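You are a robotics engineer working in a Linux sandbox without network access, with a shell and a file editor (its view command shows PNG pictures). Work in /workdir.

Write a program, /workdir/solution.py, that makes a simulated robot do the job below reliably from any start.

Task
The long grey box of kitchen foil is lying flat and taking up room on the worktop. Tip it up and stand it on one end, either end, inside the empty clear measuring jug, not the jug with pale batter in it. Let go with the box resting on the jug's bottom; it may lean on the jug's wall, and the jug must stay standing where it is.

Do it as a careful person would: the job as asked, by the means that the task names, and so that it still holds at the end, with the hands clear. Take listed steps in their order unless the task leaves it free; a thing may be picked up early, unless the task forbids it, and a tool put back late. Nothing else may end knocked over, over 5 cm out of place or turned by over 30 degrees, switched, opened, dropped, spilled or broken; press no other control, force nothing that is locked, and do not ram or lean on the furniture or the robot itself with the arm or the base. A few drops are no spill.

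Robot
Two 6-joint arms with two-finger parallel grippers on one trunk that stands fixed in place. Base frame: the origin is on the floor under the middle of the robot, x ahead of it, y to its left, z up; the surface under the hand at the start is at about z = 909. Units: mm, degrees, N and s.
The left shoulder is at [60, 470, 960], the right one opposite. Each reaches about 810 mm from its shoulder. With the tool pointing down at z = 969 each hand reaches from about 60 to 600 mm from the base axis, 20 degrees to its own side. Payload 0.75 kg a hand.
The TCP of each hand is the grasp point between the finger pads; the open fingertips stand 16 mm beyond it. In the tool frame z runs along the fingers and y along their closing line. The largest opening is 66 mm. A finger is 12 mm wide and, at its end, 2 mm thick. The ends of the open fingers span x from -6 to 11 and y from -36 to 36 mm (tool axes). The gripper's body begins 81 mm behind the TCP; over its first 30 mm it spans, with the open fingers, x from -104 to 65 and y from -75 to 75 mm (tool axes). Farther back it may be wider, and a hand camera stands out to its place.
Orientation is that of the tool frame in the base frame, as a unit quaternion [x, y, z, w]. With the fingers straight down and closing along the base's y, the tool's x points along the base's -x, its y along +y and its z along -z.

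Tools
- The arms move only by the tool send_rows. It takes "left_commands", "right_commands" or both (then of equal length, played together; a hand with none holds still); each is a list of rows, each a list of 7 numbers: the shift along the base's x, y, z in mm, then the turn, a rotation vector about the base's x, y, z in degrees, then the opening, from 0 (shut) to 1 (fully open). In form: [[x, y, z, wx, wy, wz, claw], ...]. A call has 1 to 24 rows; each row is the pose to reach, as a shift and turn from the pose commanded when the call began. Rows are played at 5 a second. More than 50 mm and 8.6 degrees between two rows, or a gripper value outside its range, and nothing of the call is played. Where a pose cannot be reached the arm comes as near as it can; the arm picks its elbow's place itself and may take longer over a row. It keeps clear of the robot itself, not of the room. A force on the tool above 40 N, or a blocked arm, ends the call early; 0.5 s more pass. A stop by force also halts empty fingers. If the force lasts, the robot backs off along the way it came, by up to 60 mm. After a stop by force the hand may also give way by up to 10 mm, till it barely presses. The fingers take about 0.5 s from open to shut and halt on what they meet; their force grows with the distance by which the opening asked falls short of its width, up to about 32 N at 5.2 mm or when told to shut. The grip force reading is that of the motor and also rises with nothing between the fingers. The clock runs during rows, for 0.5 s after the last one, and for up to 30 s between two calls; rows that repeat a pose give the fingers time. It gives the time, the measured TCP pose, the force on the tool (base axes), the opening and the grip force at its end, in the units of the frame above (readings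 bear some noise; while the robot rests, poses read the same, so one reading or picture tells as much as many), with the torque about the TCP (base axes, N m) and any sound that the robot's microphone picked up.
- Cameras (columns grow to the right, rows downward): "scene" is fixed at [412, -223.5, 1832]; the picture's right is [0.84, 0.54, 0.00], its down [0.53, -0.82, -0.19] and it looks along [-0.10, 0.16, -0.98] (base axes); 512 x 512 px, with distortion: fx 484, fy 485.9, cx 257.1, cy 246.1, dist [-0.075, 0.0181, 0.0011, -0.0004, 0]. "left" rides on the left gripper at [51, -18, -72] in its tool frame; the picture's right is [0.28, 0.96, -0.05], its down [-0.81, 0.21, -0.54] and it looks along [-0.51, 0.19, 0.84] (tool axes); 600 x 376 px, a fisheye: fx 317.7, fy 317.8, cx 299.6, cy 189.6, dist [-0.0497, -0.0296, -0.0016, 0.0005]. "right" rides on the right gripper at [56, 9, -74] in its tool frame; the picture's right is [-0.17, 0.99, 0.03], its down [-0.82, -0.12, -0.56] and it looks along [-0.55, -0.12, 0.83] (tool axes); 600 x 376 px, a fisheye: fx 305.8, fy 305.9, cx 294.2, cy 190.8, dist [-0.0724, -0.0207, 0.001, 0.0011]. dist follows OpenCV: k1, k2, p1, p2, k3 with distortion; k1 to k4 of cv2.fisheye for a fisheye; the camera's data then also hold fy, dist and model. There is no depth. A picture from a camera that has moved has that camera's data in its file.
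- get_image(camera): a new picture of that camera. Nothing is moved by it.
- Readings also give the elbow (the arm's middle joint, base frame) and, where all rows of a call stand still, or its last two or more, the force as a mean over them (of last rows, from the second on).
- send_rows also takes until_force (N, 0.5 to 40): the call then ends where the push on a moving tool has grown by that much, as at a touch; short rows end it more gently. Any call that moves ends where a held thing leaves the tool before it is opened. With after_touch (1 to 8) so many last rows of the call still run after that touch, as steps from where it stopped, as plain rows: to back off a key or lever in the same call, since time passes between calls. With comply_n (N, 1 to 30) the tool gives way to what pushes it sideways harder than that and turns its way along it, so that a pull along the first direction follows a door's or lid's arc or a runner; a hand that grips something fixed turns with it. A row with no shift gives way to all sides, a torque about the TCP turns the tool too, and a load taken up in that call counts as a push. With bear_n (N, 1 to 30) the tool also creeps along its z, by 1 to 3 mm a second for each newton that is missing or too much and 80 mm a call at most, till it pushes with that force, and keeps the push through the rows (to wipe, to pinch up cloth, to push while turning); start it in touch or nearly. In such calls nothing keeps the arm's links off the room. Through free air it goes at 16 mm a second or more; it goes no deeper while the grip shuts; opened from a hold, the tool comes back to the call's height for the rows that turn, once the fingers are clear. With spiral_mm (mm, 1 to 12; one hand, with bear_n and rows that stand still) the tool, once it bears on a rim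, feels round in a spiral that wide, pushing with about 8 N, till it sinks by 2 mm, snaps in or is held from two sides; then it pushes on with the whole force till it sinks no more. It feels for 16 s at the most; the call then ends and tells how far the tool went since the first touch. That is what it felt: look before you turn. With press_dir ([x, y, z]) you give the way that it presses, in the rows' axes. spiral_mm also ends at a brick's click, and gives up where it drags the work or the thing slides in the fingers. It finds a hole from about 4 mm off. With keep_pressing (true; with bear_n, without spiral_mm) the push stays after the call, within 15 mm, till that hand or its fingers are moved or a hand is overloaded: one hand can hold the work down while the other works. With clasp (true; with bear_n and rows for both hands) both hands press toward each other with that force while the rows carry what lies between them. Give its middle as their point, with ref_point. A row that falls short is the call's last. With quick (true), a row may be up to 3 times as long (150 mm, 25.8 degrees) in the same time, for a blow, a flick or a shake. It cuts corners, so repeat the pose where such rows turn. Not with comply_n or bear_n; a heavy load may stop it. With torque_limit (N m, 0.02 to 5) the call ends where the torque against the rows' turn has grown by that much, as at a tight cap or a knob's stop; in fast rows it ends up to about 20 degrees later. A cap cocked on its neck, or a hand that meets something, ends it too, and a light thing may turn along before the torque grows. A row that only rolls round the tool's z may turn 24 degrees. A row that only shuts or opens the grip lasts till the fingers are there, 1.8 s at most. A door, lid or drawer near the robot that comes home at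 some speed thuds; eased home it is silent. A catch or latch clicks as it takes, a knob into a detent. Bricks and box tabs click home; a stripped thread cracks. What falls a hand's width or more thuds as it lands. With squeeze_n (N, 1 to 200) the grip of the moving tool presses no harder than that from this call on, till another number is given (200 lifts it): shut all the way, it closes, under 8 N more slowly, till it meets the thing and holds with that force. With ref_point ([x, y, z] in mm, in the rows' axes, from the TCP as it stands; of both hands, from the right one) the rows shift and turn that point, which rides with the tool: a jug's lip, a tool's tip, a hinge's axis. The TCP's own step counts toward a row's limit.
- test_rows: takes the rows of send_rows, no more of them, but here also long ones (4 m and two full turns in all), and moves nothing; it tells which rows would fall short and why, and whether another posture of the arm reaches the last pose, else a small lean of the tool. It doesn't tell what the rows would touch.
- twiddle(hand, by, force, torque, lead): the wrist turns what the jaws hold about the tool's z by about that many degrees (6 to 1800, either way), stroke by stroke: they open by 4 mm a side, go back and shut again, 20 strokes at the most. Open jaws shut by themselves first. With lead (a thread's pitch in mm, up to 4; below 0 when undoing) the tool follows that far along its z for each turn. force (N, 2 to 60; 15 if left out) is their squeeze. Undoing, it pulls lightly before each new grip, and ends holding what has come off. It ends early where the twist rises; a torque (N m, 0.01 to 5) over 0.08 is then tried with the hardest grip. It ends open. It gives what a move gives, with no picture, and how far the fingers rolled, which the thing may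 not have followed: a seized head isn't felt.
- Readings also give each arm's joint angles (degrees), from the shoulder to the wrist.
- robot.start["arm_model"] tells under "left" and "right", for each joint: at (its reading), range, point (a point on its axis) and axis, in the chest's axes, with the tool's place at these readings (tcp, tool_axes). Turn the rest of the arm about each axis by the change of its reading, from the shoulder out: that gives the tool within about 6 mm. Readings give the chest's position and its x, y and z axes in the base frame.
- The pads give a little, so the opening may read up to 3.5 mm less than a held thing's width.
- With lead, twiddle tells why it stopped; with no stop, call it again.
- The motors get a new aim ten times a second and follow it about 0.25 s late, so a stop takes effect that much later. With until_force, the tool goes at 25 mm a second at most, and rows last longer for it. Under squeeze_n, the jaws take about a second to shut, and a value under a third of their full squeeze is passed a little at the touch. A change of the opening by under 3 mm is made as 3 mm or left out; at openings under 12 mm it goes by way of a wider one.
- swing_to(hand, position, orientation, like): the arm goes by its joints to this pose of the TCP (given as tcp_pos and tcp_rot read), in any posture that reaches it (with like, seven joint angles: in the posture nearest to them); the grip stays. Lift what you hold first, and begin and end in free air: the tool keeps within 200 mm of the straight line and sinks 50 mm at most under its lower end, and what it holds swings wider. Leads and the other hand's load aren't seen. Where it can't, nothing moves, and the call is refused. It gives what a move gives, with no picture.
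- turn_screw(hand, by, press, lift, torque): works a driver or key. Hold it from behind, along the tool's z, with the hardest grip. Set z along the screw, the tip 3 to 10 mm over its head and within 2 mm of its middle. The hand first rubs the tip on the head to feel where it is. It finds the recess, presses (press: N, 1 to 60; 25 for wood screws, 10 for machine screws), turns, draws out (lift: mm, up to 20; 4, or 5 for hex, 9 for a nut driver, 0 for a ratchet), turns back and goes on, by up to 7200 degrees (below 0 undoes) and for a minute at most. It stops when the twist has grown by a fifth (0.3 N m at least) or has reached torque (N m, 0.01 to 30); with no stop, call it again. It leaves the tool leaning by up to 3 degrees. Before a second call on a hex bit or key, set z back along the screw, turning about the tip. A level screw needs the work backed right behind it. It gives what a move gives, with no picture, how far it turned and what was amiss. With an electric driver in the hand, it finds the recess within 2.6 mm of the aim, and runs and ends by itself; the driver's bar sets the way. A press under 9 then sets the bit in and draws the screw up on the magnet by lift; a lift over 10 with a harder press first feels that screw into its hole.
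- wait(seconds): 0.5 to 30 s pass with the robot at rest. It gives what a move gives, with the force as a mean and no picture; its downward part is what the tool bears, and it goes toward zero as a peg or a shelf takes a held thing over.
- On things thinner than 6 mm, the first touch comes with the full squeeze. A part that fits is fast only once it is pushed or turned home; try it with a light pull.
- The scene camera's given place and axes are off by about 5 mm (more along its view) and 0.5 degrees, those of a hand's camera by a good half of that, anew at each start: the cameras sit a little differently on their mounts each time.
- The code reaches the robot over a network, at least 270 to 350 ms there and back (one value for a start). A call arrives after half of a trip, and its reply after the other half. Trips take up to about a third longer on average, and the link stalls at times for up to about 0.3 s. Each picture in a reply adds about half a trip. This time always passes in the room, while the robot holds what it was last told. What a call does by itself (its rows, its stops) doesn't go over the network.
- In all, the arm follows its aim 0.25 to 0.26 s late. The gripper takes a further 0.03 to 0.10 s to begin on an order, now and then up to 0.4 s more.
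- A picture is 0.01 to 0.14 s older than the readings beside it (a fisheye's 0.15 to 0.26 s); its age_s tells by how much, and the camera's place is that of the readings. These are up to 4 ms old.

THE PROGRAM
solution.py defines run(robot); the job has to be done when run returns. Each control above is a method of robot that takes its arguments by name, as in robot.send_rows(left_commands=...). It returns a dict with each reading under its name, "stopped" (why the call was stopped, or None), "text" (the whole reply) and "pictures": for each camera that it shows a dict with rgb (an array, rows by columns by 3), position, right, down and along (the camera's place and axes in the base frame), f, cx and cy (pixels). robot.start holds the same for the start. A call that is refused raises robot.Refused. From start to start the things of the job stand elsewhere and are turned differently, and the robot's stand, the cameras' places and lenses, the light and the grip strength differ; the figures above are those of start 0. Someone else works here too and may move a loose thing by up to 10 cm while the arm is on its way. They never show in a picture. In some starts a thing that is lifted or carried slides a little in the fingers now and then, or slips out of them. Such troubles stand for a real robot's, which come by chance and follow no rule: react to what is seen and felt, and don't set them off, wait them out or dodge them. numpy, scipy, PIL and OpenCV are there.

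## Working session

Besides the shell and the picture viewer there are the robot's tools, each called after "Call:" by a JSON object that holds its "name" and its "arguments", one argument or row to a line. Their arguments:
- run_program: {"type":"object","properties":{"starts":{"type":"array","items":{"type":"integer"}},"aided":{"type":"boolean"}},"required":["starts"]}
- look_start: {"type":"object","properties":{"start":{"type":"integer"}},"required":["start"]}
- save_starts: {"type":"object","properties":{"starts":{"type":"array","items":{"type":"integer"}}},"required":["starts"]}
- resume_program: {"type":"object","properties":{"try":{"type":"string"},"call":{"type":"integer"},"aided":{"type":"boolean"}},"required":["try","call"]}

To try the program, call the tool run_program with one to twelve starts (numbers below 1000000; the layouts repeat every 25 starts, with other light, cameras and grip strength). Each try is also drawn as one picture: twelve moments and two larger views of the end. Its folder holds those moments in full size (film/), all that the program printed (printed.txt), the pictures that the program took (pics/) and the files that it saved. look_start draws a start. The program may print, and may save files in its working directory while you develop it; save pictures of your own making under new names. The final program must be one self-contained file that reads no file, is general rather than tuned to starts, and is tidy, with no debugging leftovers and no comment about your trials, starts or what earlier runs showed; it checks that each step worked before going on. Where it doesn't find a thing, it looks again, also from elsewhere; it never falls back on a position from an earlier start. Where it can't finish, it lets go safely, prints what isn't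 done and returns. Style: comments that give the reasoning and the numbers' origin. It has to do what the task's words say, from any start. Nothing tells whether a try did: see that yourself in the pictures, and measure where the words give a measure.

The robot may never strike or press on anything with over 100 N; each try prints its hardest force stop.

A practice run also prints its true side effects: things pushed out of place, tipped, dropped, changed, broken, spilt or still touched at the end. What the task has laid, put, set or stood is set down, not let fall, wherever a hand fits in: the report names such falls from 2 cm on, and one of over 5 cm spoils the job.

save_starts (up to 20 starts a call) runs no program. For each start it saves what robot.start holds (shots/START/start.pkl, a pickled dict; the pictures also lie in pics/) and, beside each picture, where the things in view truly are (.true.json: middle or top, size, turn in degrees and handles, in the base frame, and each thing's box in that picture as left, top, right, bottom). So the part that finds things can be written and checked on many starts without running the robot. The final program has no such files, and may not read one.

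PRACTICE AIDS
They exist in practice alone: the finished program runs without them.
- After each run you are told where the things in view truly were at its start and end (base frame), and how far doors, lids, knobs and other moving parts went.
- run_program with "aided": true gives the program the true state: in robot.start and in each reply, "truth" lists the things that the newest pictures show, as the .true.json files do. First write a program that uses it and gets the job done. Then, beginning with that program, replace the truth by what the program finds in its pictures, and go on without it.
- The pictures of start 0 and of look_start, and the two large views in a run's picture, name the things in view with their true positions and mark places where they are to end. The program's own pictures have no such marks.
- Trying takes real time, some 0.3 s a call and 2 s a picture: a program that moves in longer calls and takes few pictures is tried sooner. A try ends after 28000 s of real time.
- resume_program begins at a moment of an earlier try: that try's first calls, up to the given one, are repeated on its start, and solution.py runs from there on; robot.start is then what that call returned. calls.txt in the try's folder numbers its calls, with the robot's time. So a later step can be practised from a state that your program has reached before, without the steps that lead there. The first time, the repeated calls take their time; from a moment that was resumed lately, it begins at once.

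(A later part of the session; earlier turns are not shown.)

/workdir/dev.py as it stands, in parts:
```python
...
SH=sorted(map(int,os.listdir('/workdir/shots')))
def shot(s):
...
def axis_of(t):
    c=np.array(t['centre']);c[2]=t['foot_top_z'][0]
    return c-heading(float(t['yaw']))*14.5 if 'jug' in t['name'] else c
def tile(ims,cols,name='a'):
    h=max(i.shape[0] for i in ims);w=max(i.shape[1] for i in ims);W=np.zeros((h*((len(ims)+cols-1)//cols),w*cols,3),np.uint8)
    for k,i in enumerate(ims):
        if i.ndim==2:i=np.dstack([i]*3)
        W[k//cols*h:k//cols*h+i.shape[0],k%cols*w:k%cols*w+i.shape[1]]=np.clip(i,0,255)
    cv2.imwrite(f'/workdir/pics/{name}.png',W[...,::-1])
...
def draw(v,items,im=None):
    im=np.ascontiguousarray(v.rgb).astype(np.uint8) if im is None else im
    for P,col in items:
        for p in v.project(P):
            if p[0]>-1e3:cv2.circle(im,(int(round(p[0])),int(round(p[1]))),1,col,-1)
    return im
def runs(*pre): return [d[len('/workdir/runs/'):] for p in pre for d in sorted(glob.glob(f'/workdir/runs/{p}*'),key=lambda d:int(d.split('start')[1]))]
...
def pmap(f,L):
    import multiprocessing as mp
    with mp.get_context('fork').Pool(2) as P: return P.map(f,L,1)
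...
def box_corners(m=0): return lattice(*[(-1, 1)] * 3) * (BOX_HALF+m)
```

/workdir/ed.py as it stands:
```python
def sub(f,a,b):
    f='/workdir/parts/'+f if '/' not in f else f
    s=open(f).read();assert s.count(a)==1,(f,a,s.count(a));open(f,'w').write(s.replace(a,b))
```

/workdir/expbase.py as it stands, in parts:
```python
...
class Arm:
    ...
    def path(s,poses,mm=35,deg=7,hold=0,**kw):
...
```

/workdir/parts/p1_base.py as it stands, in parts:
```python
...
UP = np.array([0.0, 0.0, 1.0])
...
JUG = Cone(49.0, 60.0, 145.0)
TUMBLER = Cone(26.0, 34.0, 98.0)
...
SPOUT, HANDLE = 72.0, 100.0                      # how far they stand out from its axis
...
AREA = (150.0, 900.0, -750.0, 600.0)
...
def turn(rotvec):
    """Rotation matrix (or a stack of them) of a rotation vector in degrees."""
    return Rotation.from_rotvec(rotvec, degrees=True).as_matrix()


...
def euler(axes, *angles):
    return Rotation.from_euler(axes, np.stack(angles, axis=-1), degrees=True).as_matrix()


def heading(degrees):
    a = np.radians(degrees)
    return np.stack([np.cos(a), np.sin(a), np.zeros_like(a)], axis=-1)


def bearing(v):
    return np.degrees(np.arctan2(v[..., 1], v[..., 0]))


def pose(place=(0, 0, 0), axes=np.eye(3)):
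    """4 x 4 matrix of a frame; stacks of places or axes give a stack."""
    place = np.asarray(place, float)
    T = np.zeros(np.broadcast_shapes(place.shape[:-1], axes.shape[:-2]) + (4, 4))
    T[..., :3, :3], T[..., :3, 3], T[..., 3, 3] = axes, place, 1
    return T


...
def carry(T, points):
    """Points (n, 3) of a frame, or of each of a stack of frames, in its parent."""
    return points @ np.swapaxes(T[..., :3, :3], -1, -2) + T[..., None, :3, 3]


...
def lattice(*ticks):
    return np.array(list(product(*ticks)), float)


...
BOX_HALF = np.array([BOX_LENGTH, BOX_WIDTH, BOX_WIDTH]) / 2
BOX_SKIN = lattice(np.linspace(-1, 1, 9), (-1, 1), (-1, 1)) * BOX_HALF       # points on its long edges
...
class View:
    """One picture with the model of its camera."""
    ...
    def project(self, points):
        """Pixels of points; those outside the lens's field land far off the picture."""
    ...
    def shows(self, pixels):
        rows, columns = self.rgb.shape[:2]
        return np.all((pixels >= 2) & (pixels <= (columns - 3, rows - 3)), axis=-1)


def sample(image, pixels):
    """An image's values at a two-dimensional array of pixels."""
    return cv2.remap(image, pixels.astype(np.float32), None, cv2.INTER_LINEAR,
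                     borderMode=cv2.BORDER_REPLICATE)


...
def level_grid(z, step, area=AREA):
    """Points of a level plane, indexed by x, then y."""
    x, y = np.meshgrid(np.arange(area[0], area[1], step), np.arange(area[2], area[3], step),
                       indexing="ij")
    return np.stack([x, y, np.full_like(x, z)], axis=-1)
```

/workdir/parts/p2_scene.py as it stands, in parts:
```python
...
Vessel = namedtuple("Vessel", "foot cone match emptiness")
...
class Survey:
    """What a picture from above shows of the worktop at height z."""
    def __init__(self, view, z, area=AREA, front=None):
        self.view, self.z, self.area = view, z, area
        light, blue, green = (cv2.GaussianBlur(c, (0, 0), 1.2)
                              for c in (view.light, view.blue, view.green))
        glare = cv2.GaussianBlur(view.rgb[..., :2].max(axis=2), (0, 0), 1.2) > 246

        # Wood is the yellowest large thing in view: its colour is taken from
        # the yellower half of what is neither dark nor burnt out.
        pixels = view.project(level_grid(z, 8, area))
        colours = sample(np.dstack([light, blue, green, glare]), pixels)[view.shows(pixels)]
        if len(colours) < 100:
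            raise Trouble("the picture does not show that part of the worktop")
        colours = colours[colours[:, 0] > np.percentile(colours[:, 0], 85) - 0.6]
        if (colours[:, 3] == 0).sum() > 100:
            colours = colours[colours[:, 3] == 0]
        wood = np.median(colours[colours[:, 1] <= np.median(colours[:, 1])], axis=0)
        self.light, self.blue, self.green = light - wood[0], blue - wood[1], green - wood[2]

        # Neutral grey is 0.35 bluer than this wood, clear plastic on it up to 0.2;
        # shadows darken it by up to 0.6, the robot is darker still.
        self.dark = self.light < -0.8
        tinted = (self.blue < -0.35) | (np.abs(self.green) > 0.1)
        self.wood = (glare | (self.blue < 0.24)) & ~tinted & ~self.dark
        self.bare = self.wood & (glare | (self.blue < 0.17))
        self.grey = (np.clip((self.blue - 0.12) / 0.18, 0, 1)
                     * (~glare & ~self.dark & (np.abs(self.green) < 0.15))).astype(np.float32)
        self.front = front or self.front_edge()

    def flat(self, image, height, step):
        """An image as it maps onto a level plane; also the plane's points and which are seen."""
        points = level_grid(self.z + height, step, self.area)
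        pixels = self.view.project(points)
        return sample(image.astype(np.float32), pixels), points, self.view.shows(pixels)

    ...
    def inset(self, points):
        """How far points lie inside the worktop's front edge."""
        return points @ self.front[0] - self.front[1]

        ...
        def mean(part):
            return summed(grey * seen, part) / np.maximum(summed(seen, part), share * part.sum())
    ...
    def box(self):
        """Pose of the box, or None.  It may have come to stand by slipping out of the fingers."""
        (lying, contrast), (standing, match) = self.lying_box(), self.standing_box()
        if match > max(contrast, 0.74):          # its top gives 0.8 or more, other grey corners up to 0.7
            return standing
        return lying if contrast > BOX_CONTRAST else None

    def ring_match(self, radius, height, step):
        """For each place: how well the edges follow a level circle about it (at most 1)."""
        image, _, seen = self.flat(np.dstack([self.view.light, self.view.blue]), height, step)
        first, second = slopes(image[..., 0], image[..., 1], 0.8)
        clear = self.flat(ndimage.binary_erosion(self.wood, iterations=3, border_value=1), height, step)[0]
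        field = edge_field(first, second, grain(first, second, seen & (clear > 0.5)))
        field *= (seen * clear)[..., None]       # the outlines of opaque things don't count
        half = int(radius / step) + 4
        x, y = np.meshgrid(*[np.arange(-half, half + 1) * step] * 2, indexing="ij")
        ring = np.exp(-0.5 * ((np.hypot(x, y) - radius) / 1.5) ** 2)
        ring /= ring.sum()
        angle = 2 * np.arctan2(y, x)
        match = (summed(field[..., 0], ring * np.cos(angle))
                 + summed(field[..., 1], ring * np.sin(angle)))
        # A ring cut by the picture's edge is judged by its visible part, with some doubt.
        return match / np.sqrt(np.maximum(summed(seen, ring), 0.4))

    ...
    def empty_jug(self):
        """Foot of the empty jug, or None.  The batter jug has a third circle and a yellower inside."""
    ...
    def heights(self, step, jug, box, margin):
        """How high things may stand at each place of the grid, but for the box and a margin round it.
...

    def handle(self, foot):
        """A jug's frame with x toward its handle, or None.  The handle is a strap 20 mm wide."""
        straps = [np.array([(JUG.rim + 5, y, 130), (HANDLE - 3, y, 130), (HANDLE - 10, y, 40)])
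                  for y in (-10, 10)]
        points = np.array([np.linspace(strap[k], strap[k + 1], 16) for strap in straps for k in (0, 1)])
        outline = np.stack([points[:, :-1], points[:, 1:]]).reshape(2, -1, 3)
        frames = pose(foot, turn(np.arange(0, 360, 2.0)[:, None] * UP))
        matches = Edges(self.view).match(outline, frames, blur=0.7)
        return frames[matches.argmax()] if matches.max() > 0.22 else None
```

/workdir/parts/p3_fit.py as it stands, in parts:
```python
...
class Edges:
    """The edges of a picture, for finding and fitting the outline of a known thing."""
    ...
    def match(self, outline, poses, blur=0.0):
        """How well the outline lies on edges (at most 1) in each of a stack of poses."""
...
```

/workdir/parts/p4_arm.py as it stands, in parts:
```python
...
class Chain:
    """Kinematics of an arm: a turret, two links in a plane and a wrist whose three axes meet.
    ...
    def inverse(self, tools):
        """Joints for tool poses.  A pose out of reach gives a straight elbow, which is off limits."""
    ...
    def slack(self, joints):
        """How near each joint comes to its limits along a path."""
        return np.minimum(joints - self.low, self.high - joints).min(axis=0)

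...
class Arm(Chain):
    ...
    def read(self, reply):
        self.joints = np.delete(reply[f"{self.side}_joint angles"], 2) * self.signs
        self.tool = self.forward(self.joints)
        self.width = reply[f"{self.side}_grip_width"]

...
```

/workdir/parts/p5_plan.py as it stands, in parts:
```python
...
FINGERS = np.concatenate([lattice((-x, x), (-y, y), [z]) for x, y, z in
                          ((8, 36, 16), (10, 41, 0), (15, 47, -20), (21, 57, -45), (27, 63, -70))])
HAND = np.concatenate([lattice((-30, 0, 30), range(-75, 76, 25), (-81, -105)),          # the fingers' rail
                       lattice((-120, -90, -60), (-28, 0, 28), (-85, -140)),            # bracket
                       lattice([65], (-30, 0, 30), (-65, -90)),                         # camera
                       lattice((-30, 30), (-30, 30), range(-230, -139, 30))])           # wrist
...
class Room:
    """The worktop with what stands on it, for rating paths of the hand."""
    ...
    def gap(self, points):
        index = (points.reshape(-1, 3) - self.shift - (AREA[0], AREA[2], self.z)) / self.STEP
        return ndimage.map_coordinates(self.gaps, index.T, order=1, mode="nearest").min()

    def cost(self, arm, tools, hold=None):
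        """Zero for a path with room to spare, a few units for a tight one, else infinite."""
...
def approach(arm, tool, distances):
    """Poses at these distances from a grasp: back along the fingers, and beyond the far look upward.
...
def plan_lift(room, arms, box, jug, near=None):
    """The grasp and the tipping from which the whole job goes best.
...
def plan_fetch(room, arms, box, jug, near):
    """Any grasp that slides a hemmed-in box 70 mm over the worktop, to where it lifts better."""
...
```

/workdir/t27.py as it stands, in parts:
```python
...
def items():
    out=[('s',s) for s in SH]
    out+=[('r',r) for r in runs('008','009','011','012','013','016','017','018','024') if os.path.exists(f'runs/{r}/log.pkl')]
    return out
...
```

View /workdir/runs/026_start465/pics/015_scene.png

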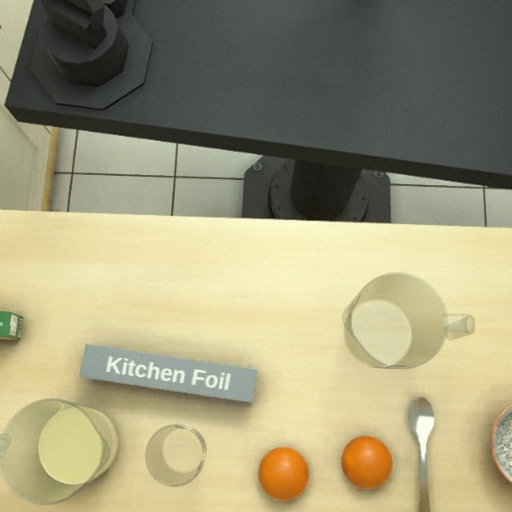

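```bash
cd /workdir
cat >> dev.py <<'E'
def picview(r,name):
    d=json.load(open(f'/workdir/runs/{r}/pics/{name}.json'));d['rgb']=cv2.imread(f'/workdir/runs/{r}/pics/{name}.png')[...,::-1].copy();return View(d)
E
cat runs/026_start465/pics/015_scene.json; echo
cat > t40.py <<'E'
from dev import *
v=picview('026_start465','015_scene');S=Survey(v,910.);b=S.box();j=S.empty_jug()
print(b,j,[(x.foot[:2],'JT'[x.cone is not JUG],round(float(x.match),2)) for x in S.vessels],S.front)
d,T=shot(15);arms=[Chain(d,k) for k in ('right','left')]
room=Room(S,j,b,9)
H=S.heights(6.,j,b,9);P=level_grid(935,6.)
im=draw(v,[(P[(H>lo)&(H<=hi)],c) for lo,hi,c in((0,60,(0,255,0)),(60,110,(0,0,255)),(110,135,(255,0,255)),(135,200,(255,0,0)))])
tile([im],1)
arm=arms[0]
for end,offset,tilt in product((0,180),(0,40,70,100),(-8,0,10,20,30,42)):
    named=b@pose(axes=euler("ZX",end,0));g=pose((offset,0,4),euler("YX",tilt,180))
    tools=approach(arm,named@g,(0,25,55,110));q=arm.inverse(tools)
    print(end,offset,tilt,arm.slack(q),'elbow',q[:,2],'gap %.0f %.0f'%(room.gap(carry(tools,HAND)),room.gap(carry(tools,FINGERS))),'%.1f'%room.cost(arm,tools))
print(arm.upper,arm.fore,arm.hand,arm.crank,arm.low,arm.high,arm.shoulder)
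E
python t40.py
```

```text
{"position": [613.0, -87.0, 1806.0], "right": [-0.153, 0.9882, 0.0], "down": [0.9575, 0.1483, -0.2472], "along": [-0.2443, -0.0378, -0.969], "f": 614.9, "cx": 260.4, "cy": 249.9, "fy": 614.9, "dist": [-0.0352, 0.0201, -0.0012, -0.0002, 0], "model": "radial", "age_s": 0.129}
[[  -0.    -1.     0.   590. ]
 [   1.    -0.     0.  -218. ]
 [   0.     0.     1.   932.5]
 [   0.     0.     0.     1. ]] [484.  66. 910.] [(array([484.,  66.]), 'J', 0.82), (array([ 702., -324.]), 'J', 0.71), (array([ 688., -186.]), 'T', 0.58), (array([616., 248.]), 'J', 0.35)] (array([1. , 0.1, 0. ]), 320.0)
0 0 -8 [149.1  11.3  -7.3 163.6  24.7  59.9] elbow [23.8 26.3 27.1 22.7] gap -3 -3 inf
0 0 0 [146.6   5.  -18.8 172.   16.3  58.6] elbow [11.2 11.2 11.2 11.2] gap 1 -1 inf
0 0 10 [141.6   4.3 -18.8 161.7  12.7  56.8] elbow [11.2 11.2 11.2 11.2] gap -3 2 inf
0 0 20 [137.3   3.1 -18.8 151.9   9.   55.9] elbow [11.2 11.2 11.2 11.2] gap -2 5 inf
0 0 30 [133.7   1.5 -18.8 142.5   5.   56. ] elbow [11.2 11.2 11.2 11.2] gap -3 5 inf
0 0 42 [130.2  -0.9 -18.8 131.6   0.   57.4] elbow [11.2 11.2 11.2 11.2] gap 0 -1 inf
0 40 -8 [145.5   4.7 -18.8 163.7  19.8  55.6] elbow [11.2 11.2 11.2 11.2] gap 2 8 inf
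0 40 0 [143.1   4.5 -18.8 172.   16.7  55.1] elbow [11.2 11.2 11.2 11.2] gap 3 4 inf
0 40 10 [138.5   3.9 -18.8 162.1  12.6  53.5] elbow [11.2 11.2 11.2 11.2] gap 3 -1 inf
0 40 20 [134.4   2.7 -18.8 152.6   8.5  52.8] elbow [11.2 11.2 11.2 11.2] gap 7 1 inf
0 40 30 [131.    1.1 -18.8 143.5   4.2  53. ] elbow [11.2 11.2 11.2 11.2] gap 8 7 inf
0 40 42 [127.8  -1.3 -18.8 132.8  -1.1  54.8] elbow [11.2 11.2 11.2 11.2] gap 14 13 inf
0 70 -8 [142.9   4.3 -18.8 163.9  20.4  53.1] elbow [11.2 11.2 11.2 11.2] gap -2 -1 inf
0 70 0 [140.6   4.2 -18.8 172.   17.1  52.6] elbow [11.2 11.2 11.2 11.2] gap 3 4 inf
0 70 10 [136.2   3.5 -18.8 162.3  12.6  51.1] elbow [11.2 11.2 11.2 11.2] gap 8 9 inf
0 70 20 [132.4   2.3 -18.8 153.2   8.2  50.5] elbow [11.2 11.2 11.2 11.2] gap 15 19 inf
0 70 30 [129.2   0.8 -18.8 144.3   3.6  51. ] elbow [11.2 11.2 11.2 11.2] gap 26 27 inf
0 70 42 [126.1  -1.5 -18.8 133.6  -1.9  53. ] elbow [11.2 11.2 11.2 11.2] gap 4 19 inf
0 100 -8 [140.4   4.  -18.8 164.2  21.1  50.7] elbow [11.2 11.2 11.2 11.2] gap 4 15 inf
0 100 0 [138.2   3.8 -18.8 172.   17.4  50.2] elbow [11.2 11.2 11.2 11.2] gap 13 22 inf
0 100 10 [134.1   3.1 -18.8 162.6  12.7  48.9] elbow [11.2 11.2 11.2 11.2] gap 26 31 inf
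0 100 20 [130.4   2.  -18.8 153.7   7.9  48.4] elbow [11.2 11.2 11.2 11.2] gap 35 30 inf
0 100 30 [127.4   0.5 -18.8 145.1   3.1  49. ] elbow [11.2 11.2 11.2 11.2] gap 13 22 inf
0 100 42 [124.5  -1.8 -18.8 134.4  -2.7  51.2] elbow [11.2 11.2 11.2 11.2] gap -3 -3 inf
180 0 -8 [142.6   4.5 -18.8 163.7  13.4 105.5] elbow [11.2 11.2 11.2 11.2] gap -2 -0 inf
180 0 0 [146.6   5.  -18.8 172.   16.3 105.4] elbow [11.2 11.2 11.2 11.2] gap 1 -1 inf
180 0 10 [149.7  13.2  -2.2 161.5  28.  101.5] elbow [27.8 30.  30.9 28.3] gap -3 -3 inf
180 0 20 [153.   18.8  10.1 150.6  36.9  94.3] elbow [40.1 42.2 43.4 43. ] gap -3 -3 inf
180 0 30 [156.1  21.6  18.2 139.4  40.8  86.2] elbow [48.2 50.1 51.3 51.4] gap -3 -3 inf
180 0 42 [159.5  22.9  25.3 126.5  41.6  76.5] elbow [55.3 56.8 57.8 57.7] gap -3 -3 inf
180 40 -8 [146.    4.9 -18.8 163.4  13.4 101.9] elbow [11.2 11.2 11.2 11.2] gap -3 -3 inf
180 40 0 [150.2  14.1 -10.4 172.   20.3 101.8] elbow [28.8 29.4 28.4 19.6] gap -3 -3 inf
180 40 10 [153.6  19.4   8.8 161.3  32.3  96.7] elbow [39.5 40.7 41.1 38.8] gap -3 -3 inf
180 40 20 [156.9  22.5  16.9 150.2  37.6  89.6] elbow [46.9 48.3 49.  47.9] gap -3 -3 inf
180 40 30 [160.1  24.1  22.7 139.1  39.6  81.9] elbow [52.7 53.9 54.6 53.6] gap -3 -3 inf
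180 40 42 [163.7  24.4  28.  126.7  38.8  73.2] elbow [58.  59.  59.3 58. ] gap -3 -3 inf
180 70 -8 [148.7  14.7 -18.8 163.2  13.8 100.4] elbow [30.3 29.6 26.9 11.2] gap -3 -3 inf
180 70 0 [153.1  18.8   2.7 172.   26.7  98.9] elbow [37.7 38.1 37.4 32.7] gap -3 -3 inf
180 70 10 [156.6  22.2  13.5 161.1  33.9  93.3] elbow [44.7 45.6 45.8 43.5] gap -3 -3 inf
180 70 20 [160.   24.3  20.1 149.9  37.5  86.2] elbow [50.3 51.3 51.7 50.1] gap -3 -3 inf
180 70 30 [163.3  25.3  24.3 139.   38.3  78.9] elbow [54.9 55.7 56.  54.3] gap -3 -3 inf
180 70 42 [166.8  25.   27.3 127.   36.5  71. ] elbow [59.2 59.7 59.5 57.3] gap -3 -3 inf
180 100 -8 [151.5  19.1  -0.5 163.4  23.   98.1] elbow [38.7 38.3 36.7 29.5] gap -3 -3 inf
180 100 0 [156.1  21.8   9.3 172.   29.8  95.9] elbow [43.4 43.7 43.2 39.3] gap -3 -3 inf
180 100 10 [159.6  24.2  16.8 161.   34.8  89.9] elbow [48.4 49.1 49.1 46.8] gap -3 -3 inf
180 100 20 [163.1  25.6  21.4 149.8  36.9  83. ] elbow [52.6 53.4 53.4 51.4] gap -3 -3 inf
180 100 30 [166.4  26.   24.2 139.1  36.6  76.1] elbow [56.2 56.7 56.6 54.2] gap -3 -3 inf
180 100 42 [165.3  25.2  25.8 127.3  34.   69.1] elbow [59.6 59.6 59.  55.8] gap -3 -3 inf
305.80953222553416 300.07129152919646 199.82324689585045 11.237645760149661 [-172. -101.   30. -172.   12. -172.] [172.  67. 175. 172. 123. 172.] [  60.  -470.1  959.9]
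```

View /workdir/pics/a.png

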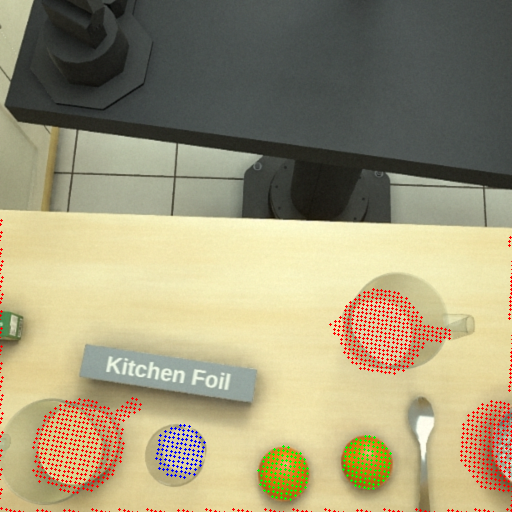

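```bash
cd /workdir && nproc && cp -r parts old/parts_026 && cat > t41.py <<'E'
# cache surveys of all shots
from dev import *
def one(s):
    d,T=shot(s);v=View(d['pictures']['scene']);S=Survey(v,910.);S.vessels
    return s,S.box(),S.empty_jug(),[(x.foot,x.cone is JUG,x.match,x.emptiness) for x in S.vessels],S.front
R=pmap(one,SH);pickle.dump(R,open('surveys.pkl','wb'));print(len(R))
d,T=shot(15)
for k,t in T.items():print(k,t)
for s in range(20):
    d,T=shot(s);print(s,[(k,t['yaw']) for k,t in T.items() if 'jug' in k])
E
time python t41.py
```

```text
2
160
kitchen foil box {'name': 'kitchen foil box', 'centre': [509.0, -239.0, 933.0], 'size': [240.0, 45.0, 45.0], 'yaw': 91.0, 'tilt': 0, 'foot_top_z': [910.0, 955.0], 'box': [173, 105, 241, 275]}
goal {'name': 'measuring jug', 'top': [488.0, 68.0, 914.0], 'size': [72.0, 72.0], 'yaw': 96.0}
measuring jug {'name': 'measuring jug', 'centre': [486.0, 83.0, 983.0], 'size': [173.0, 120.0, 145.0], 'yaw': 96.0, 'tilt': 0, 'foot_top_z': [910.0, 1055.0], 'handles': [[478.0, 162.0, 990.0]], 'box': [104, 340, 213, 494]}
dessert spoon {'name': 'dessert spoon', 'centre': [658.0, 147.0, 916.0], 'size': [37.0, 180.0, 13.0], 'yaw': 97.0, 'tilt': 0, 'foot_top_z': [909.0, 923.0], 'box': [-3, 427, 104, 457]}
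tumbler {'name': 'tumbler', 'centre': [689.0, -184.0, 960.0], 'size': [75.0, 71.0, 100.0], 'yaw': 84.0, 'tilt': 0, 'foot_top_z': [910.0, 1010.0], 'box': [35, 155, 104, 226]}
orange half {'name': 'orange half', 'centre': [669.0, 70.0, 928.0], 'size': [72.0, 72.0, 35.0], 'yaw': 101.0, 'tilt': 0, 'foot_top_z': [910.0, 945.0], 'box': [19, 354, 73, 408]}
stock cubes box {'name': 'stock cubes box', 'centre': [560.0, -483.0, 935.0], 'size': [70.0, 35.0, 50.0], 'yaw': 96.0, 'tilt': 0, 'foot_top_z': [910.0, 960.0], 'box': [196, 7, 227, 65]}
rice bowl {'name': 'rice bowl', 'centre': [615.0, 283.0, 936.0], 'size': [120.0, 114.0, 51.0], 'yaw': 127.0, 'tilt': 0, 'foot_top_z': [910.0, 961.0], 'box': [4, 506, 61, 518]}
batter jug {'name': 'batter jug', 'centre': [704.0, -341.0, 983.0], 'size': [173.0, 120.0, 145.0], 'yaw': -84.0, 'tilt': 0, 'foot_top_z': [910.0, 1055.0], 'handles': [[713.0, -421.0, 990.0]], 'box': [28, 12, 134, 148]}
empty drink can {'name': 'empty drink can', 'centre': [261.0, -892.0, 969.0], 'size': [68.0, 68.0, 117.0], 'yaw': 96.0, 'tilt': 0, 'foot_top_z': [910.0, 1027.0]}
bread bin lid {'name': 'bread bin lid', 'centre': [394.0, -1092.0, 1029.0], 'handles': [[384.0, -1000.0, 965.0]], 'moves': 'turns', 'axis': [0.99, 0.11, 0.0], 'pivot': [406.0, -1205.0, 921.0], 'now': -0.0, 'shut_open': [0.0, 78.0]}
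orange half2 {'name': 'orange half', 'centre': [669.0, 71.0, 928.0], 'size': [72.0, 72.0, 35.0], 'yaw': 101.0, 'tilt': 0, 'foot_top_z': [910.0, 945.0], 'box': [412, 270, 455, 312]}
ground coffee pot {'name': 'ground coffee pot', 'centre': [-97.0, -922.0, 933.0], 'size': [86.0, 86.0, 45.0], 'yaw': 96.0, 'tilt': 0, 'foot_top_z': [910.0, 956.0], 'box': [48, 65, 85, 100]}
0 [('measuring jug', 90.0), ('batter jug', -90.0)]
1 [('measuring jug', 89.0), ('batter jug', -91.0)]
2 [('measuring jug', 84.0), ('batter jug', -96.0)]
3 [('batter jug', -89.0), ('measuring jug', 91.0)]
4 [('measuring jug', 95.0), ('batter jug', -85.0)]
5 [('measuring jug', 89.0), ('batter jug', -91.0)]
6 [('measuring jug', 85.0), ('batter jug', -95.0)]
7 [('measuring jug', 97.0), ('batter jug', -83.0)]
8 [('measuring jug', 94.0), ('batter jug', -86.0)]
9 [('measuring jug', 92.0), ('batter jug', -88.0)]
10 [('measuring jug', 88.0), ('batter jug', -92.0)]
11 [('measuring jug', 87.0), ('batter jug', -93.0)]
12 [('measuring jug', 90.0), ('batter jug', -90.0)]
13 [('measuring jug', 89.0), ('batter jug', -91.0)]
14 [('measuring jug', 85.0), ('batter jug', -95.0)]
15 [('measuring jug', 96.0), ('batter jug', -84.0)]
16 [('measuring jug', 83.0), ('batter jug', -97.0)]
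17 [('measuring jug', 83.0), ('batter jug', -97.0)]
18 [('measuring jug', 86.0), ('batter jug', -94.0)]
19 [('batter jug', -93.0), ('measuring jug', 87.0)]
real	1m26.831s
user	2m43.022s
sys	0m8.068s
```

```bash
cd /workdir && cat >> dev.py <<'E'
def cached(s,_c={}):
    if not _c: _c.update({r[0]:r for r in pickle.load(open('/workdir/surveys.pkl','rb'))})
    _,b,j,V,front=_c[s];d,T=shot(s);S=Survey(View(d['pictures']['scene']),910.,front=front)
    S.__dict__['vessels']=[Vessel(f,JUG if k else TUMBLER,m,e) for f,k,m,e in V];return d,T,S,b,j
E
cat > t42.py <<'E'
# handle detection vs truth
from dev import *
def one(s):
    d,T,S,b,j=cached(s);o=[]
    straps = [np.array([(JUG.rim + 5, y, 130), (HANDLE - 3, y, 130), (HANDLE - 10, y, 40)]) for y in (-10, 10)]
    points = np.array([np.linspace(strap[k], strap[k + 1], 16) for strap in straps for k in (0, 1)])
    outline = np.stack([points[:, :-1], points[:, 1:]]).reshape(2, -1, 3)
    E=Edges(S.view)
    for n in ('measuring jug','batter jug'):
        a=axis_of(T[n]);v=[v for v in S.vessels if v.cone is JUG and np.linalg.norm((v.foot-a)[:2])<25]
        if not v: o.append((s,n[0],None));continue
        frames = pose(v[0].foot, turn(np.arange(0, 360, 2.0)[:, None] * UP));m=E.match(outline,frames,blur=.7)
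        k=int(round(T[n]['yaw']%360/2));vis=S.view.shows(S.view.project(carry(frames[k],outline[0]))).mean()
        o.append((s,n[0],(2*m.argmax()-T[n]['yaw']+180)%360-180,m.max(),m[k-3:k+4].max(),vis))
    return o
R=sum(pmap(one,SH),[])
for n in 'mb':
    r=[x for x in R if x[1]==n];print(n,'missing',[x[0] for x in r if x[2] is None]);r=[x for x in r if x[2] is not None]
    print(' right',np.round(100*np.sort([x[3] for x in r if abs(x[2])<12])).astype(int))
    print(' wrong',*['%d:%d/%.2f/%.2f/v%.1f'%(x[0],*x[2:]) for x in sorted(r,key=lambda x:x[3]) if abs(x[2])>=12])
E
time python t42.py
```

```text
m missing []
 right [21 23 24 24 24 25 25 25 26 26 26 26 26 27 27 27 28 28 28 28 29 29 29 29 29 29 29 30 30 30 30 31 31 31 31 32 32 32 32 32 33 33 33 33 33 34 34 34 34 34 34 34 35 35 35 35 36 36 36 36 36 36 36 37 37 37
 37 37 37 37 37 37 37 37 38 38 38 38 38 38 39 39 39 39 39 39 39 39 40 40 40 40 40 40 40 41 41 41 41 41 41 42 42 42 42 42 42 42 42 43 43 43 43 43 44 44 45 45 46 46 46 46 46 46 46 48 49 49 49 50 50 51
 52 52 53 53 53 54 54 55 55 56 57 57 58 61]
 wrong 76:-129/0.11/0.02/v1.0 135:18/0.26/0.26/v1.0 158:16/0.27/0.27/v1.0 187:-76/0.29/0.24/v1.0 108:60/0.30/-0.18/v1.0 133:32/0.34/0.34/v1.0 150:96/0.35/0.32/v1.0 79:-133/0.43/0.19/v1.0 100:84/0.43/0.35/v1.0 35:-66/0.45/0.43/v1.0 92:-99/0.48/0.45/v1.0 42:-85/0.48/0.24/v1.0 110:-74/0.50/0.32/v1.0 75:14/0.65/0.48/v1.0
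b missing [39, 44, 143]
 right [ 5 10 10 13 17 18 22 22 23 24 25 25 26 27 27 28 28 28 29 32 33 33 33 34 34 34 35 35 36 36 36 37 38 38 39 39 39 40 42 42 43 44 45 45 45 45 46 46 46 46 47 48 49 50 50 50 50 51 52 52 53 53 53 57 58 58
 60 60 61 64 70]
 wrong 111:-13/0.00/0.00/v0.0 67:-43/0.01/0.00/v0.0 102:-112/0.01/0.00/v0.0 142:-71/0.02/0.00/v0.0 52:-42/0.03/0.00/v0.0 135:-58/0.03/0.00/v0.0 160:104/0.03/0.00/v0.0 129:101/0.04/0.00/v0.0 12:-40/0.05/0.00/v0.0 117:83/0.06/0.00/v0.0 86:-55/0.06/0.00/v0.0 13:-35/0.07/0.00/v0.0 188:-21/0.07/0.01/v0.0 0:-14/0.07/0.01/v0.0 80:171/0.07/0.00/v0.0 82:113/0.08/0.00/v0.0 17:-39/0.08/0.00/v0.0 28:-93/0.08/0.00/v0.0 182:-51/0.08/0.00/v0.0 10:-134/0.08/0.08/v0.1 34:-14/0.08/0.02/v0.0 75:-44/0.09/0.00/v0.0 61:-41/0.09/0.00/v0.0 26:-39/0.09/0.00/v0.0 88:67/0.09/0.06/v0.1 136:-37/0.09/0.00/v0.0 107:-37/0.09/0.00/v0.0 169:-39/0.09/0.04/v0.1 184:-38/0.10/0.00/v0.0 2:-36/0.10/0.00/v0.0 144:-39/0.10/0.00/v0.0 150:-46/0.10/0.00/v0.0 185:108/0.11/0.00/v0.0 165:106/0.11/0.00/v0.0 139:-41/0.11/0.00/v0.0 104:-45/0.11/0.00/v0.0 6:137/0.11/0.00/v0.0 93:-14/0.12/0.06/v0.2 4:-51/0.12/0.00/v0.0 33:-96/0.12/0.00/v0.0 186:-33/0.12/0.00/v0.0 63:85/0.13/0.00/v0.0 138:-39/0.13/0.00/v0.0 41:-107/0.13/0.01/v0.0 177:108/0.13/0.00/v0.0 77:112/0.13/0.00/v0.0 29:-47/0.13/0.00/v0.0 157:-165/0.13/0.02/v0.0 38:-39/0.14/0.10/v0.1 40:-40/0.14/0.00/v0.0 81:-35/0.14/0.00/v0.0 156:-39/0.14/0.00/v0.0 31:163/0.16/0.00/v0.0 11:101/0.17/0.00/v0.0 151:131/0.17/0.15/v1.0 137:90/0.17/0.16/v0.2 152:174/0.18/0.00/v0.0 5:-15/0.18/0.13/v0.1 141:-41/0.18/0.00/v0.0 134:-52/0.18/0.00/v0.0 181:155/0.19/0.00/v0.0 7:-13/0.20/0.16/v0.1 103:163/0.20/0.09/v1.0 164:109/0.20/0.00/v0.0 51:155/0.21/0.05/v1.0 191:117/0.21/0.16/v0.2 101:155/0.21/0.08/v1.0 56:113/0.23/0.02/v0.0 114:163/0.24/0.06/v1.0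 167:133/0.26/0.20/v1.0 163:171/0.27/0.04/v1.0 116:-111/0.27/0.13/v0.1 115:164/0.28/0.00/v0.0 92:163/0.28/0.04/v1.0 175:-102/0.29/0.23/v1.0 91:129/0.29/0.27/v1.0 42:45/0.30/0.28/v0.8 25:14/0.30/0.30/v1.0 194:41/0.30/0.22/v1.0 127:120/0.32/0.21/v1.0 192:139/0.34/0.07/v1.0 176:49/0.36/0.16/v1.0 108:12/0.36/0.34/v1.0 126:47/0.39/0.22/v1.0 8:-86/0.42/0.39/v1.0 183:-82/0.46/0.41/v1.0
real	0m5.316s
user	0m9.200s
sys	0m1.122s
```

```bash
cd /workdir && cat > t43.py <<'E'
from dev import *
ims=[]
for s,n in [(115,'b'),(92,'b'),(192,'b'),(176,'b'),(8,'b'),(183,'b'),(108,'m'),(79,'m'),(42,'m'),(110,'m'),(35,'m'),(15,'m')]:
    d,T,S,b,j=cached(s);t=T['batter jug' if n=='b' else 'measuring jug'];a=axis_of(t)
    c=S.view.project(a+UP*90);sc=np.linalg.norm(S.view.project(a+UP*90+(130,0,0))-c)
    M=np.array([[160/sc,0,160-c[0]*160/sc],[0,160/sc,160-c[1]*160/sc]])
    ims.append(cv2.warpAffine(S.view.rgb,M,(320,320),flags=cv2.INTER_CUBIC))
tile(ims,4)
E
python t43.py
```

```text
(no output)
```

View /workdir/pics/a.png

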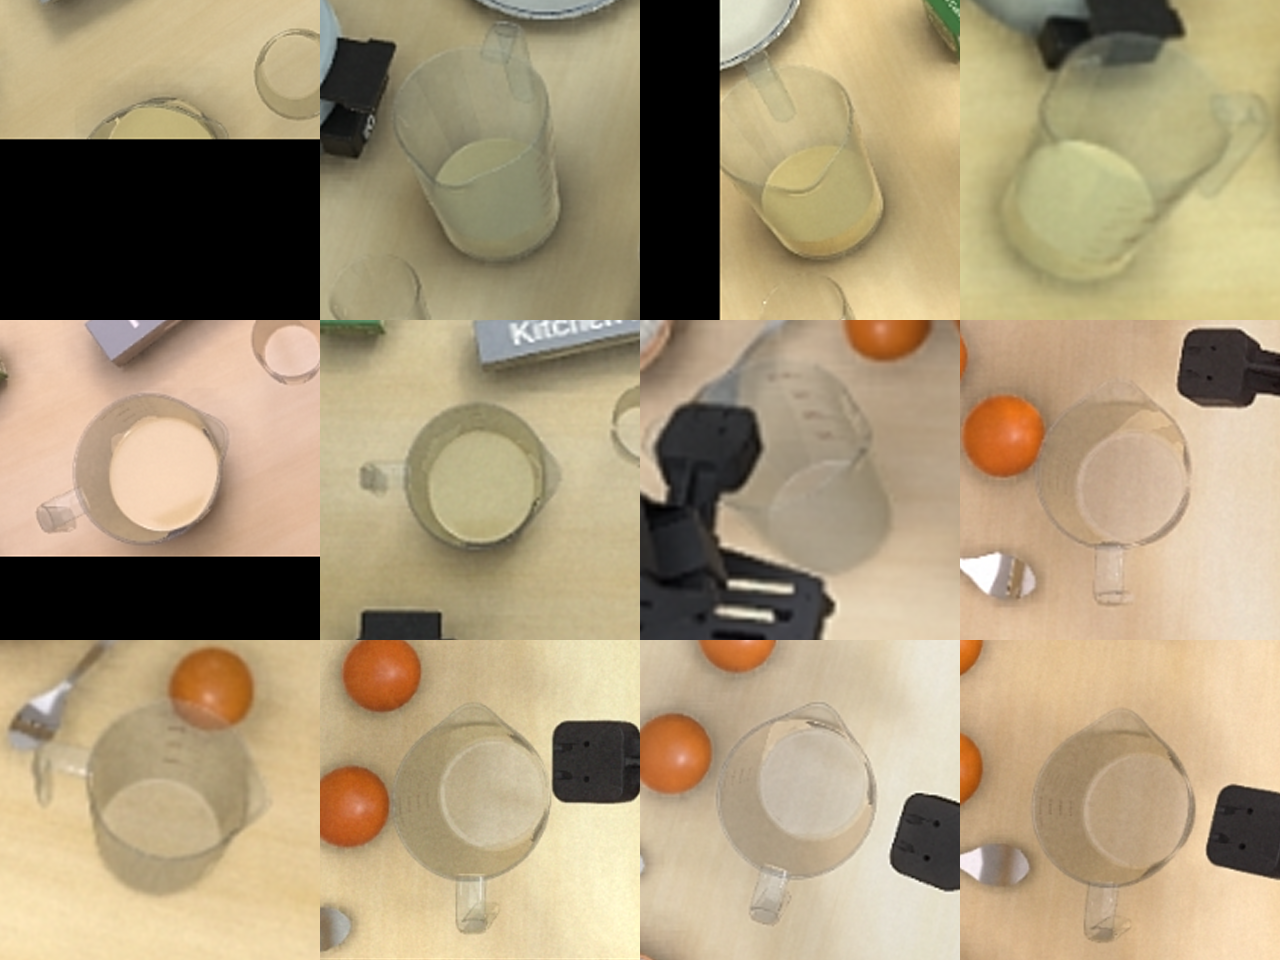

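```bash
cd /workdir && cat > t41b.py <<'E'
# cache surveys of the runs' scene pictures (arms parked)
from dev import *
def one(r):
    f=sorted(glob.glob(f'/workdir/runs/{r}/pics/*_scene.png'))
    if len(f)<2: return None
    n=os.path.basename(f[1])[:-4];S=Survey(picview(r,n),910.)
    return (r,n),S.box(),S.empty_jug(),[(x.foot,x.cone is JUG,x.match,x.emptiness) for x in S.vessels],S.front
rr={int(r.split('start')[1]):r for r in runs(*['%03d'%k for k in range(12,27)])}
R=[x for x in pmap(one,[rr[k] for k in sorted(rr)]) if x];pickle.dump(R,open('surveys2.pkl','wb'));print(len(R))
E
time python t41b.py
cat >> dev.py <<'E'
def cached2():
    for (r,n),b,j,V,front in pickle.load(open('/workdir/surveys2.pkl','rb')):
        yield r,n,b,j,V,front
def load2(x):
    r,n,b,j,V,front=x;s=int(r.split('start')[1]);d,T=shot(s if s in SH else s%25);S=Survey(picview(r,n),910.,front=front)
    S.__dict__['vessels']=[Vessel(f,JUG if k else TUMBLER,m,e) for f,k,m,e in V];return d,T,S,b,j
E
cat > t42.py <<'E'
# handle detection vs truth
from dev import *
def poly(lines,n):
    p=np.array([np.linspace(l[k],l[k+1],n) for l in lines for k in range(len(l)-1)]);return np.stack([p[:,:-1],p[:,1:]]).reshape(2,-1,3)
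def one(s):
    d,T,S,b,j=cached(s) if isinstance(s,int) else load2(s);o=[]
    if not isinstance(s,int): s=1000+int(s[0].split('start')[1])
    hd=poly([np.array([(JUG.rim + 5, y, 130), (HANDLE - 3, y, 130), (HANDLE - 10, y, 40)]) for y in (-10, 10)],16)
    sp=poly([np.array([(-54,-26,145),(-SPOUT-2,0,145),(-54,26,145)])],16)
    E=Edges(S.view);E.field=E.field*ndimage.binary_erosion(S.wood,iterations=3,border_value=1)[...,None]
    for n in ('measuring jug','batter jug'):
        a=axis_of(T[n]);v=[v for v in S.vessels if v.cone is JUG and np.linalg.norm((v.foot-a)[:2])<35]
        if not v: continue
        frames = pose(v[0].foot, turn(np.arange(0, 360, 2.0)[:, None] * UP))
        k=int(round(T[n]['yaw']%360/2));vis=S.view.shows(S.view.project(carry(frames[k],hd[0]))).mean()
        def li(P): 
            px=S.view.project(carry(frames,P));w=S.view.shows(px)*sample(S.wood.astype(np.float32),px);return (sample(S.light.astype(np.float32),px)*w).sum(1)/np.maximum(w.sum(1),1e-3),w.mean(1)
        xs=np.arange(72,97,3.);(a0,w0),(a1,w1),(a2,w2)=[li(lattice(xs,ys,[130])) for ys in ((-6,-2,2,6),(14,18),(-14,-18))]
        dim=(np.minimum(a1,a2)-a0)*(np.minimum(w0,np.minimum(w1,w2))>.3)
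        o.append(dict(s=s,n=n[0],yaw=T[n]['yaw'],vis=vis,h=E.match(hd,frames,blur=.7),p=E.match(sp,frames,blur=.7),dim=dim))
    return o
R=sum(pmap(one,SH+list(cached2())),[]);pickle.dump(R,open('h.pkl','wb'))
E
time python t42.py
cat > t42b.py <<'E'
import pickle,numpy as np
R=pickle.load(open('h.pkl','rb'))
for name,f in dict(h=lambda x:x['h'],p=lambda x:x['p'],hp=lambda x:(2*x['h']+x['p'])/3,hp1=lambda x:(x['h']+x['p'])/2,hpd=lambda x:(2*x['h']+x['p'])/3+2*np.clip(x['dim'],-.05,.05)).items():
    E=np.array([(abs((2*f(x).argmax()-x['yaw']+180)%360-180),f(x).max(),x['vis']) for x in R])
    print(name,len(E),(E[:,2]>.5).sum(),*['%.2f: ok %d wrong %d |'%(t,((E[:,0]<19)&(E[:,1]>t)).sum(),((E[:,0]>=19)&(E[:,1]>t)).sum()) for t in (.15,.2,.22,.25,.3)])
E
python t42b.py
```

```text
69
h 454 344 0.15: ok 337 wrong 43 | 0.20: ok 326 wrong 29 | 0.22: ok 323 wrong 23 | 0.25: ok 307 wrong 17 | 0.30: ok 253 wrong 5 |
p 454 344 0.15: ok 370 wrong 84 | 0.20: ok 370 wrong 84 | 0.22: ok 370 wrong 84 | 0.25: ok 370 wrong 84 | 0.30: ok 370 wrong 84 |
hp 454 344 0.15: ok 411 wrong 40 | 0.20: ok 383 wrong 27 | 0.22: ok 363 wrong 20 | 0.25: ok 347 wrong 10 | 0.30: ok 322 wrong 1 |
hp1 454 344 0.15: ok 421 wrong 33 | 0.20: ok 421 wrong 31 | 0.22: ok 421 wrong 30 | 0.25: ok 413 wrong 28 | 0.30: ok 368 wrong 11 |
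hpd 454 344 0.15: ok 406 wrong 45 | 0.20: ok 377 wrong 30 | 0.22: ok 357 wrong 26 | 0.25: ok 335 wrong 19 | 0.30: ok 302 wrong 9 |
real	0m40.248s
user	1m14.247s
sys	0m3.862s

real	0m9.266s
user	0m15.987s
sys	0m1.999s
```

```bash
cd /workdir && python - <<'E'
from ed import sub
f='parts/p2_scene.py'
s=open(f).read();i=s.index('    def handle(self, foot):')
s=s[:i]+'''    def handle(self, foot):
        """A jug's frame with x toward its handle, or None.  It is a 20 mm strap opposite the spout's V."""
        bends = [[(JUG.rim + 5, y, 130), (HANDLE - 3, y, 130), (HANDLE - 10, y, 40)] for y in (-10, 10)]
        bends.append([(x, y, JUG.height) for x, y in ((-54, -26), (-SPOUT - 2, 0), (-54, 26))])
        points = np.array([np.linspace(bend[k], bend[k + 1], 16) for bend in bends for k in (0, 1)])
        outline = np.stack([points[:, :-1], points[:, 1:]]).reshape(2, -1, 3)
        frames, edges = pose(foot, turn(np.arange(0, 360, 2.0)[:, None] * UP)), Edges(self.view)
        edges.field *= self.clear[..., None]
        matches = edges.match(outline, frames, blur=0.7)
        return frames[matches.argmax()] if matches.max() > 0.28 else None       # grain and shadows give less
'''
open(f,'w').write(s)
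sub(f,'''        clear = self.flat(ndimage.binary_erosion(self.wood, iterations=3, border_value=1), height, step)[0]
''','''        clear = self.flat(self.clear, height, step)[0]
''')
sub(f,'''        self.grey = (np.clip''','''        self.clear = ndimage.binary_erosion(self.wood, iterations=3, border_value=1)
        self.grey = (np.clip''')
E
cat > t42c.py <<'E'
from dev import *
def one(s):
    d,T,S,b,j=cached(s) if isinstance(s,int) else load2(s);o=[]
    if not isinstance(s,int): s=1000+int(s[0].split('start')[1])
    for n in ('measuring jug','batter jug'):
        a=axis_of(T[n]);v=[v for v in S.vessels if v.cone is JUG and np.linalg.norm((v.foot-a)[:2])<35]
        if not v: continue
        h=S.handle(v[0].foot);tv=S.view.shows(S.view.project(a+heading(T[n]['yaw'])*85+UP*25))
        o.append((s,n[0],None if h is None else round((bearing(h[:3,0])-T[n]['yaw']+180)%360-180),bool(tv),None if h is None else bool(S.view.shows(S.view.project(a+h[:3,0]*85+UP*25)))))
    return o
R=sum(pmap(one,SH+list(cached2())),[])
print('ok',sum(x[2] is not None and abs(x[2])<19 for x in R),'none',[x[:2] for x in R if x[2] is None and x[3]],'wrong',[x for x in R if x[2] is not None and abs(x[2])>=19])
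E
python t42c.py
```

```text
ok 397 none [(7, 'b'), (51, 'b'), (76, 'm'), (79, 'm'), (94, 'b'), (101, 'b'), (103, 'm'), (103, 'b'), (106, 'b'), (108, 'm'), (126, 'b'), (127, 'b'), (137, 'm'), (157, 'b'), (163, 'b'), (176, 'b'), (194, 'b'), (1039, 'b'), (1051, 'b'), (1079, 'm'), (1103, 'b'), (1106, 'b'), (1108, 'm'), (1137, 'm'), (1176, 'b'), (1194, 'b'), (1200, 'b')] wrong [(4, 'b', 43, False, False), (6, 'b', 45, False, False), (13, 'b', 29, False, False), (17, 'b', 25, False, False), (26, 'b', -19, False, False), (33, 'b', 44, False, False), (61, 'b', 67, False, False), (67, 'b', 23, False, False), (92, 'b', 163, True, True), (111, 'b', 53, False, False), (114, 'b', 169, True, True), (139, 'b', 41, False, False), (150, 'b', -22, False, True), (156, 'b', -21, False, True), (164, 'b', -33, False, True), (182, 'b', 73, False, False), (183, 'b', -82, True, True), (184, 'b', 48, False, False), (1004, 'b', 37, False, False), (1013, 'b', 35, False, False), (1017, 'b', 29, False, False), (1152, 'b', 50, False, False), (1181, 'b', 53, False, False), (1184, 'b', 48, False, False)]
```

```bash
cd /workdir && cat > t44.py <<'E'
# random moves (valid by truth) -> lift cost; hard ones saved
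from dev import *
def true_gap(T,M):
    g=1e9;P=carry(M,lattice(np.linspace(-1,1,25),(-1,0,1),[0])*BOX_HALF)[:,:2]
    for n,t in T.items():
        if 'size' not in t or 'centre' not in t or n=='kitchen foil box':continue
        if 'jug' in n:
            g=min(g,np.linalg.norm(P-axis_of(t)[:2],axis=1).min()-53)
        elif n.startswith(('tumbler','orange','rice')): g=min(g,np.linalg.norm(P-t['centre'][:2],axis=1).min()-t['size'][1]/2)
        else:
            L=np.abs((P-t['centre'][:2])@turn(UP*t['yaw'])[:2,:2])-np.array(t['size'][:2])/2;g=min(g,L.max(1).min())
    return g
def one(k):
    x=C[k];d,T,S,B,j=load2(x)
    if B is None or j is None or B[2,0]>.5:return []
    room=Room(S,j,B,9);arms=[Chain(d,k) for k in ('right','left')]
    rng=np.random.default_rng(k);o=[]
    while len(o)<N:
        M=pose(heading(rng.uniform(0,360))*rng.uniform(55,100))@B;g=true_gap(T,M)
        if g<10 or S.inset(carry(M,BOX_SKIN)).min()<0:continue
        o.append((k,M,g,plan_lift(room,arms,M,j)[0]))
    return o
if __name__=='__main__':
    N=int(sys.argv[1]);C=list(cached2());R=sum(pmap(one,range(len(C))),[]);pickle.dump(R,open('moves.pkl','wb'))
    c=np.array([r[3] for r in R]);print(len(c),'>3',(c>3).mean(),'>5',(c>5).mean(),'inf',np.isinf(c).mean())
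E
time python t44.py 12
grep -h "pic .* scene" runs/0{08,09,12,13,16,18,24,25}*/printed.txt | head -3
```

```text
828 >3 0.2246376811594203 >5 0.15942028985507245 inf 0.04106280193236715
  pic 0 scene ([429.0, -262.0, 931.0], 80.0, 0, [909.0, 954.0])
  pic 12 scene ([451.0, -135.0, 1072.0], -34.0, 91, [951.0, 1192.0])
  pic 0 scene ([491.0, -300.0, 937.0], 85.0, 0, [914.0, 959.0])
real	1m39.112s
user	3m12.475s
sys	0m0.950s
```

```bash
cd /workdir && cat > t45.py <<'E'
# hard moves -> full planner
from dev import *
C=list(cached2());R=[r for r in pickle.load(open('moves.pkl','rb')) if r[3]>float(sys.argv[1])]
def one(k):
    d,T,S,B,j=load2(C[k]);room=Room(S,j,B,9);arms=[Chain(d,s) for s in ('right','left')];o=[]
    for _,M,g,c0 in [r for r in R if r[0]==k]:
        t=time.time();a,p=plan_lift(room,arms,M,j);b,q=plan_fetch(room,arms,M,j,None) if a>5 else (np.inf,None)
        o.append((k,M,g,a,b,time.time()-t,None if min(a,b)==np.inf else (p if a<b else q).path[0]))
    return o
O=sum(pmap(one,sorted({r[0] for r in R})),[]);pickle.dump(O,open('hard.pkl','wb'))
c=np.array([min(o[3:5]) for o in O]);print(len(c),'none',np.isinf(c).sum(),'fetch',sum(o[4]<o[3] for o in O),'costs',np.percentile(c[c<99],(10,25,50,75,90,100)),'time max %.1f'%max(o[5] for o in O))
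ims=[]
for o in sorted(O,key=lambda o:-min(o[3:5]))[:12]:
    k,M=o[:2];d,T,S,B,j=load2(C[k]);H=S.heights(6.,j,B,9);im=np.dstack([255-H*1.3]*3).astype(np.uint8);im=cv2.resize(im,None,fx=2,fy=2,interpolation=cv2.INTER_NEAREST)
    P=(carry(M,box_corners()[[0,2,6,4]])[:,:2]-(AREA[0],AREA[2]))/3+1;cv2.polylines(im,[P[:,::-1].round().astype(np.int32)],True,(255,0,0))
    cv2.putText(im,'%s g%.0f %.1f %.1f'%(C[k][0],*o[2:5]),(45,25),0,.45,(0,0,255));ims.append(im[10:230,40:380])
tile(ims,4)
E
time python t45.py 5
```

```text
132 none 6 fetch 124 costs [ 2.4  3.5  5.1  7.   8.8 11.4] time max 1.9
real	1m13.235s
user	2m21.575s
sys	0m0.707s
```

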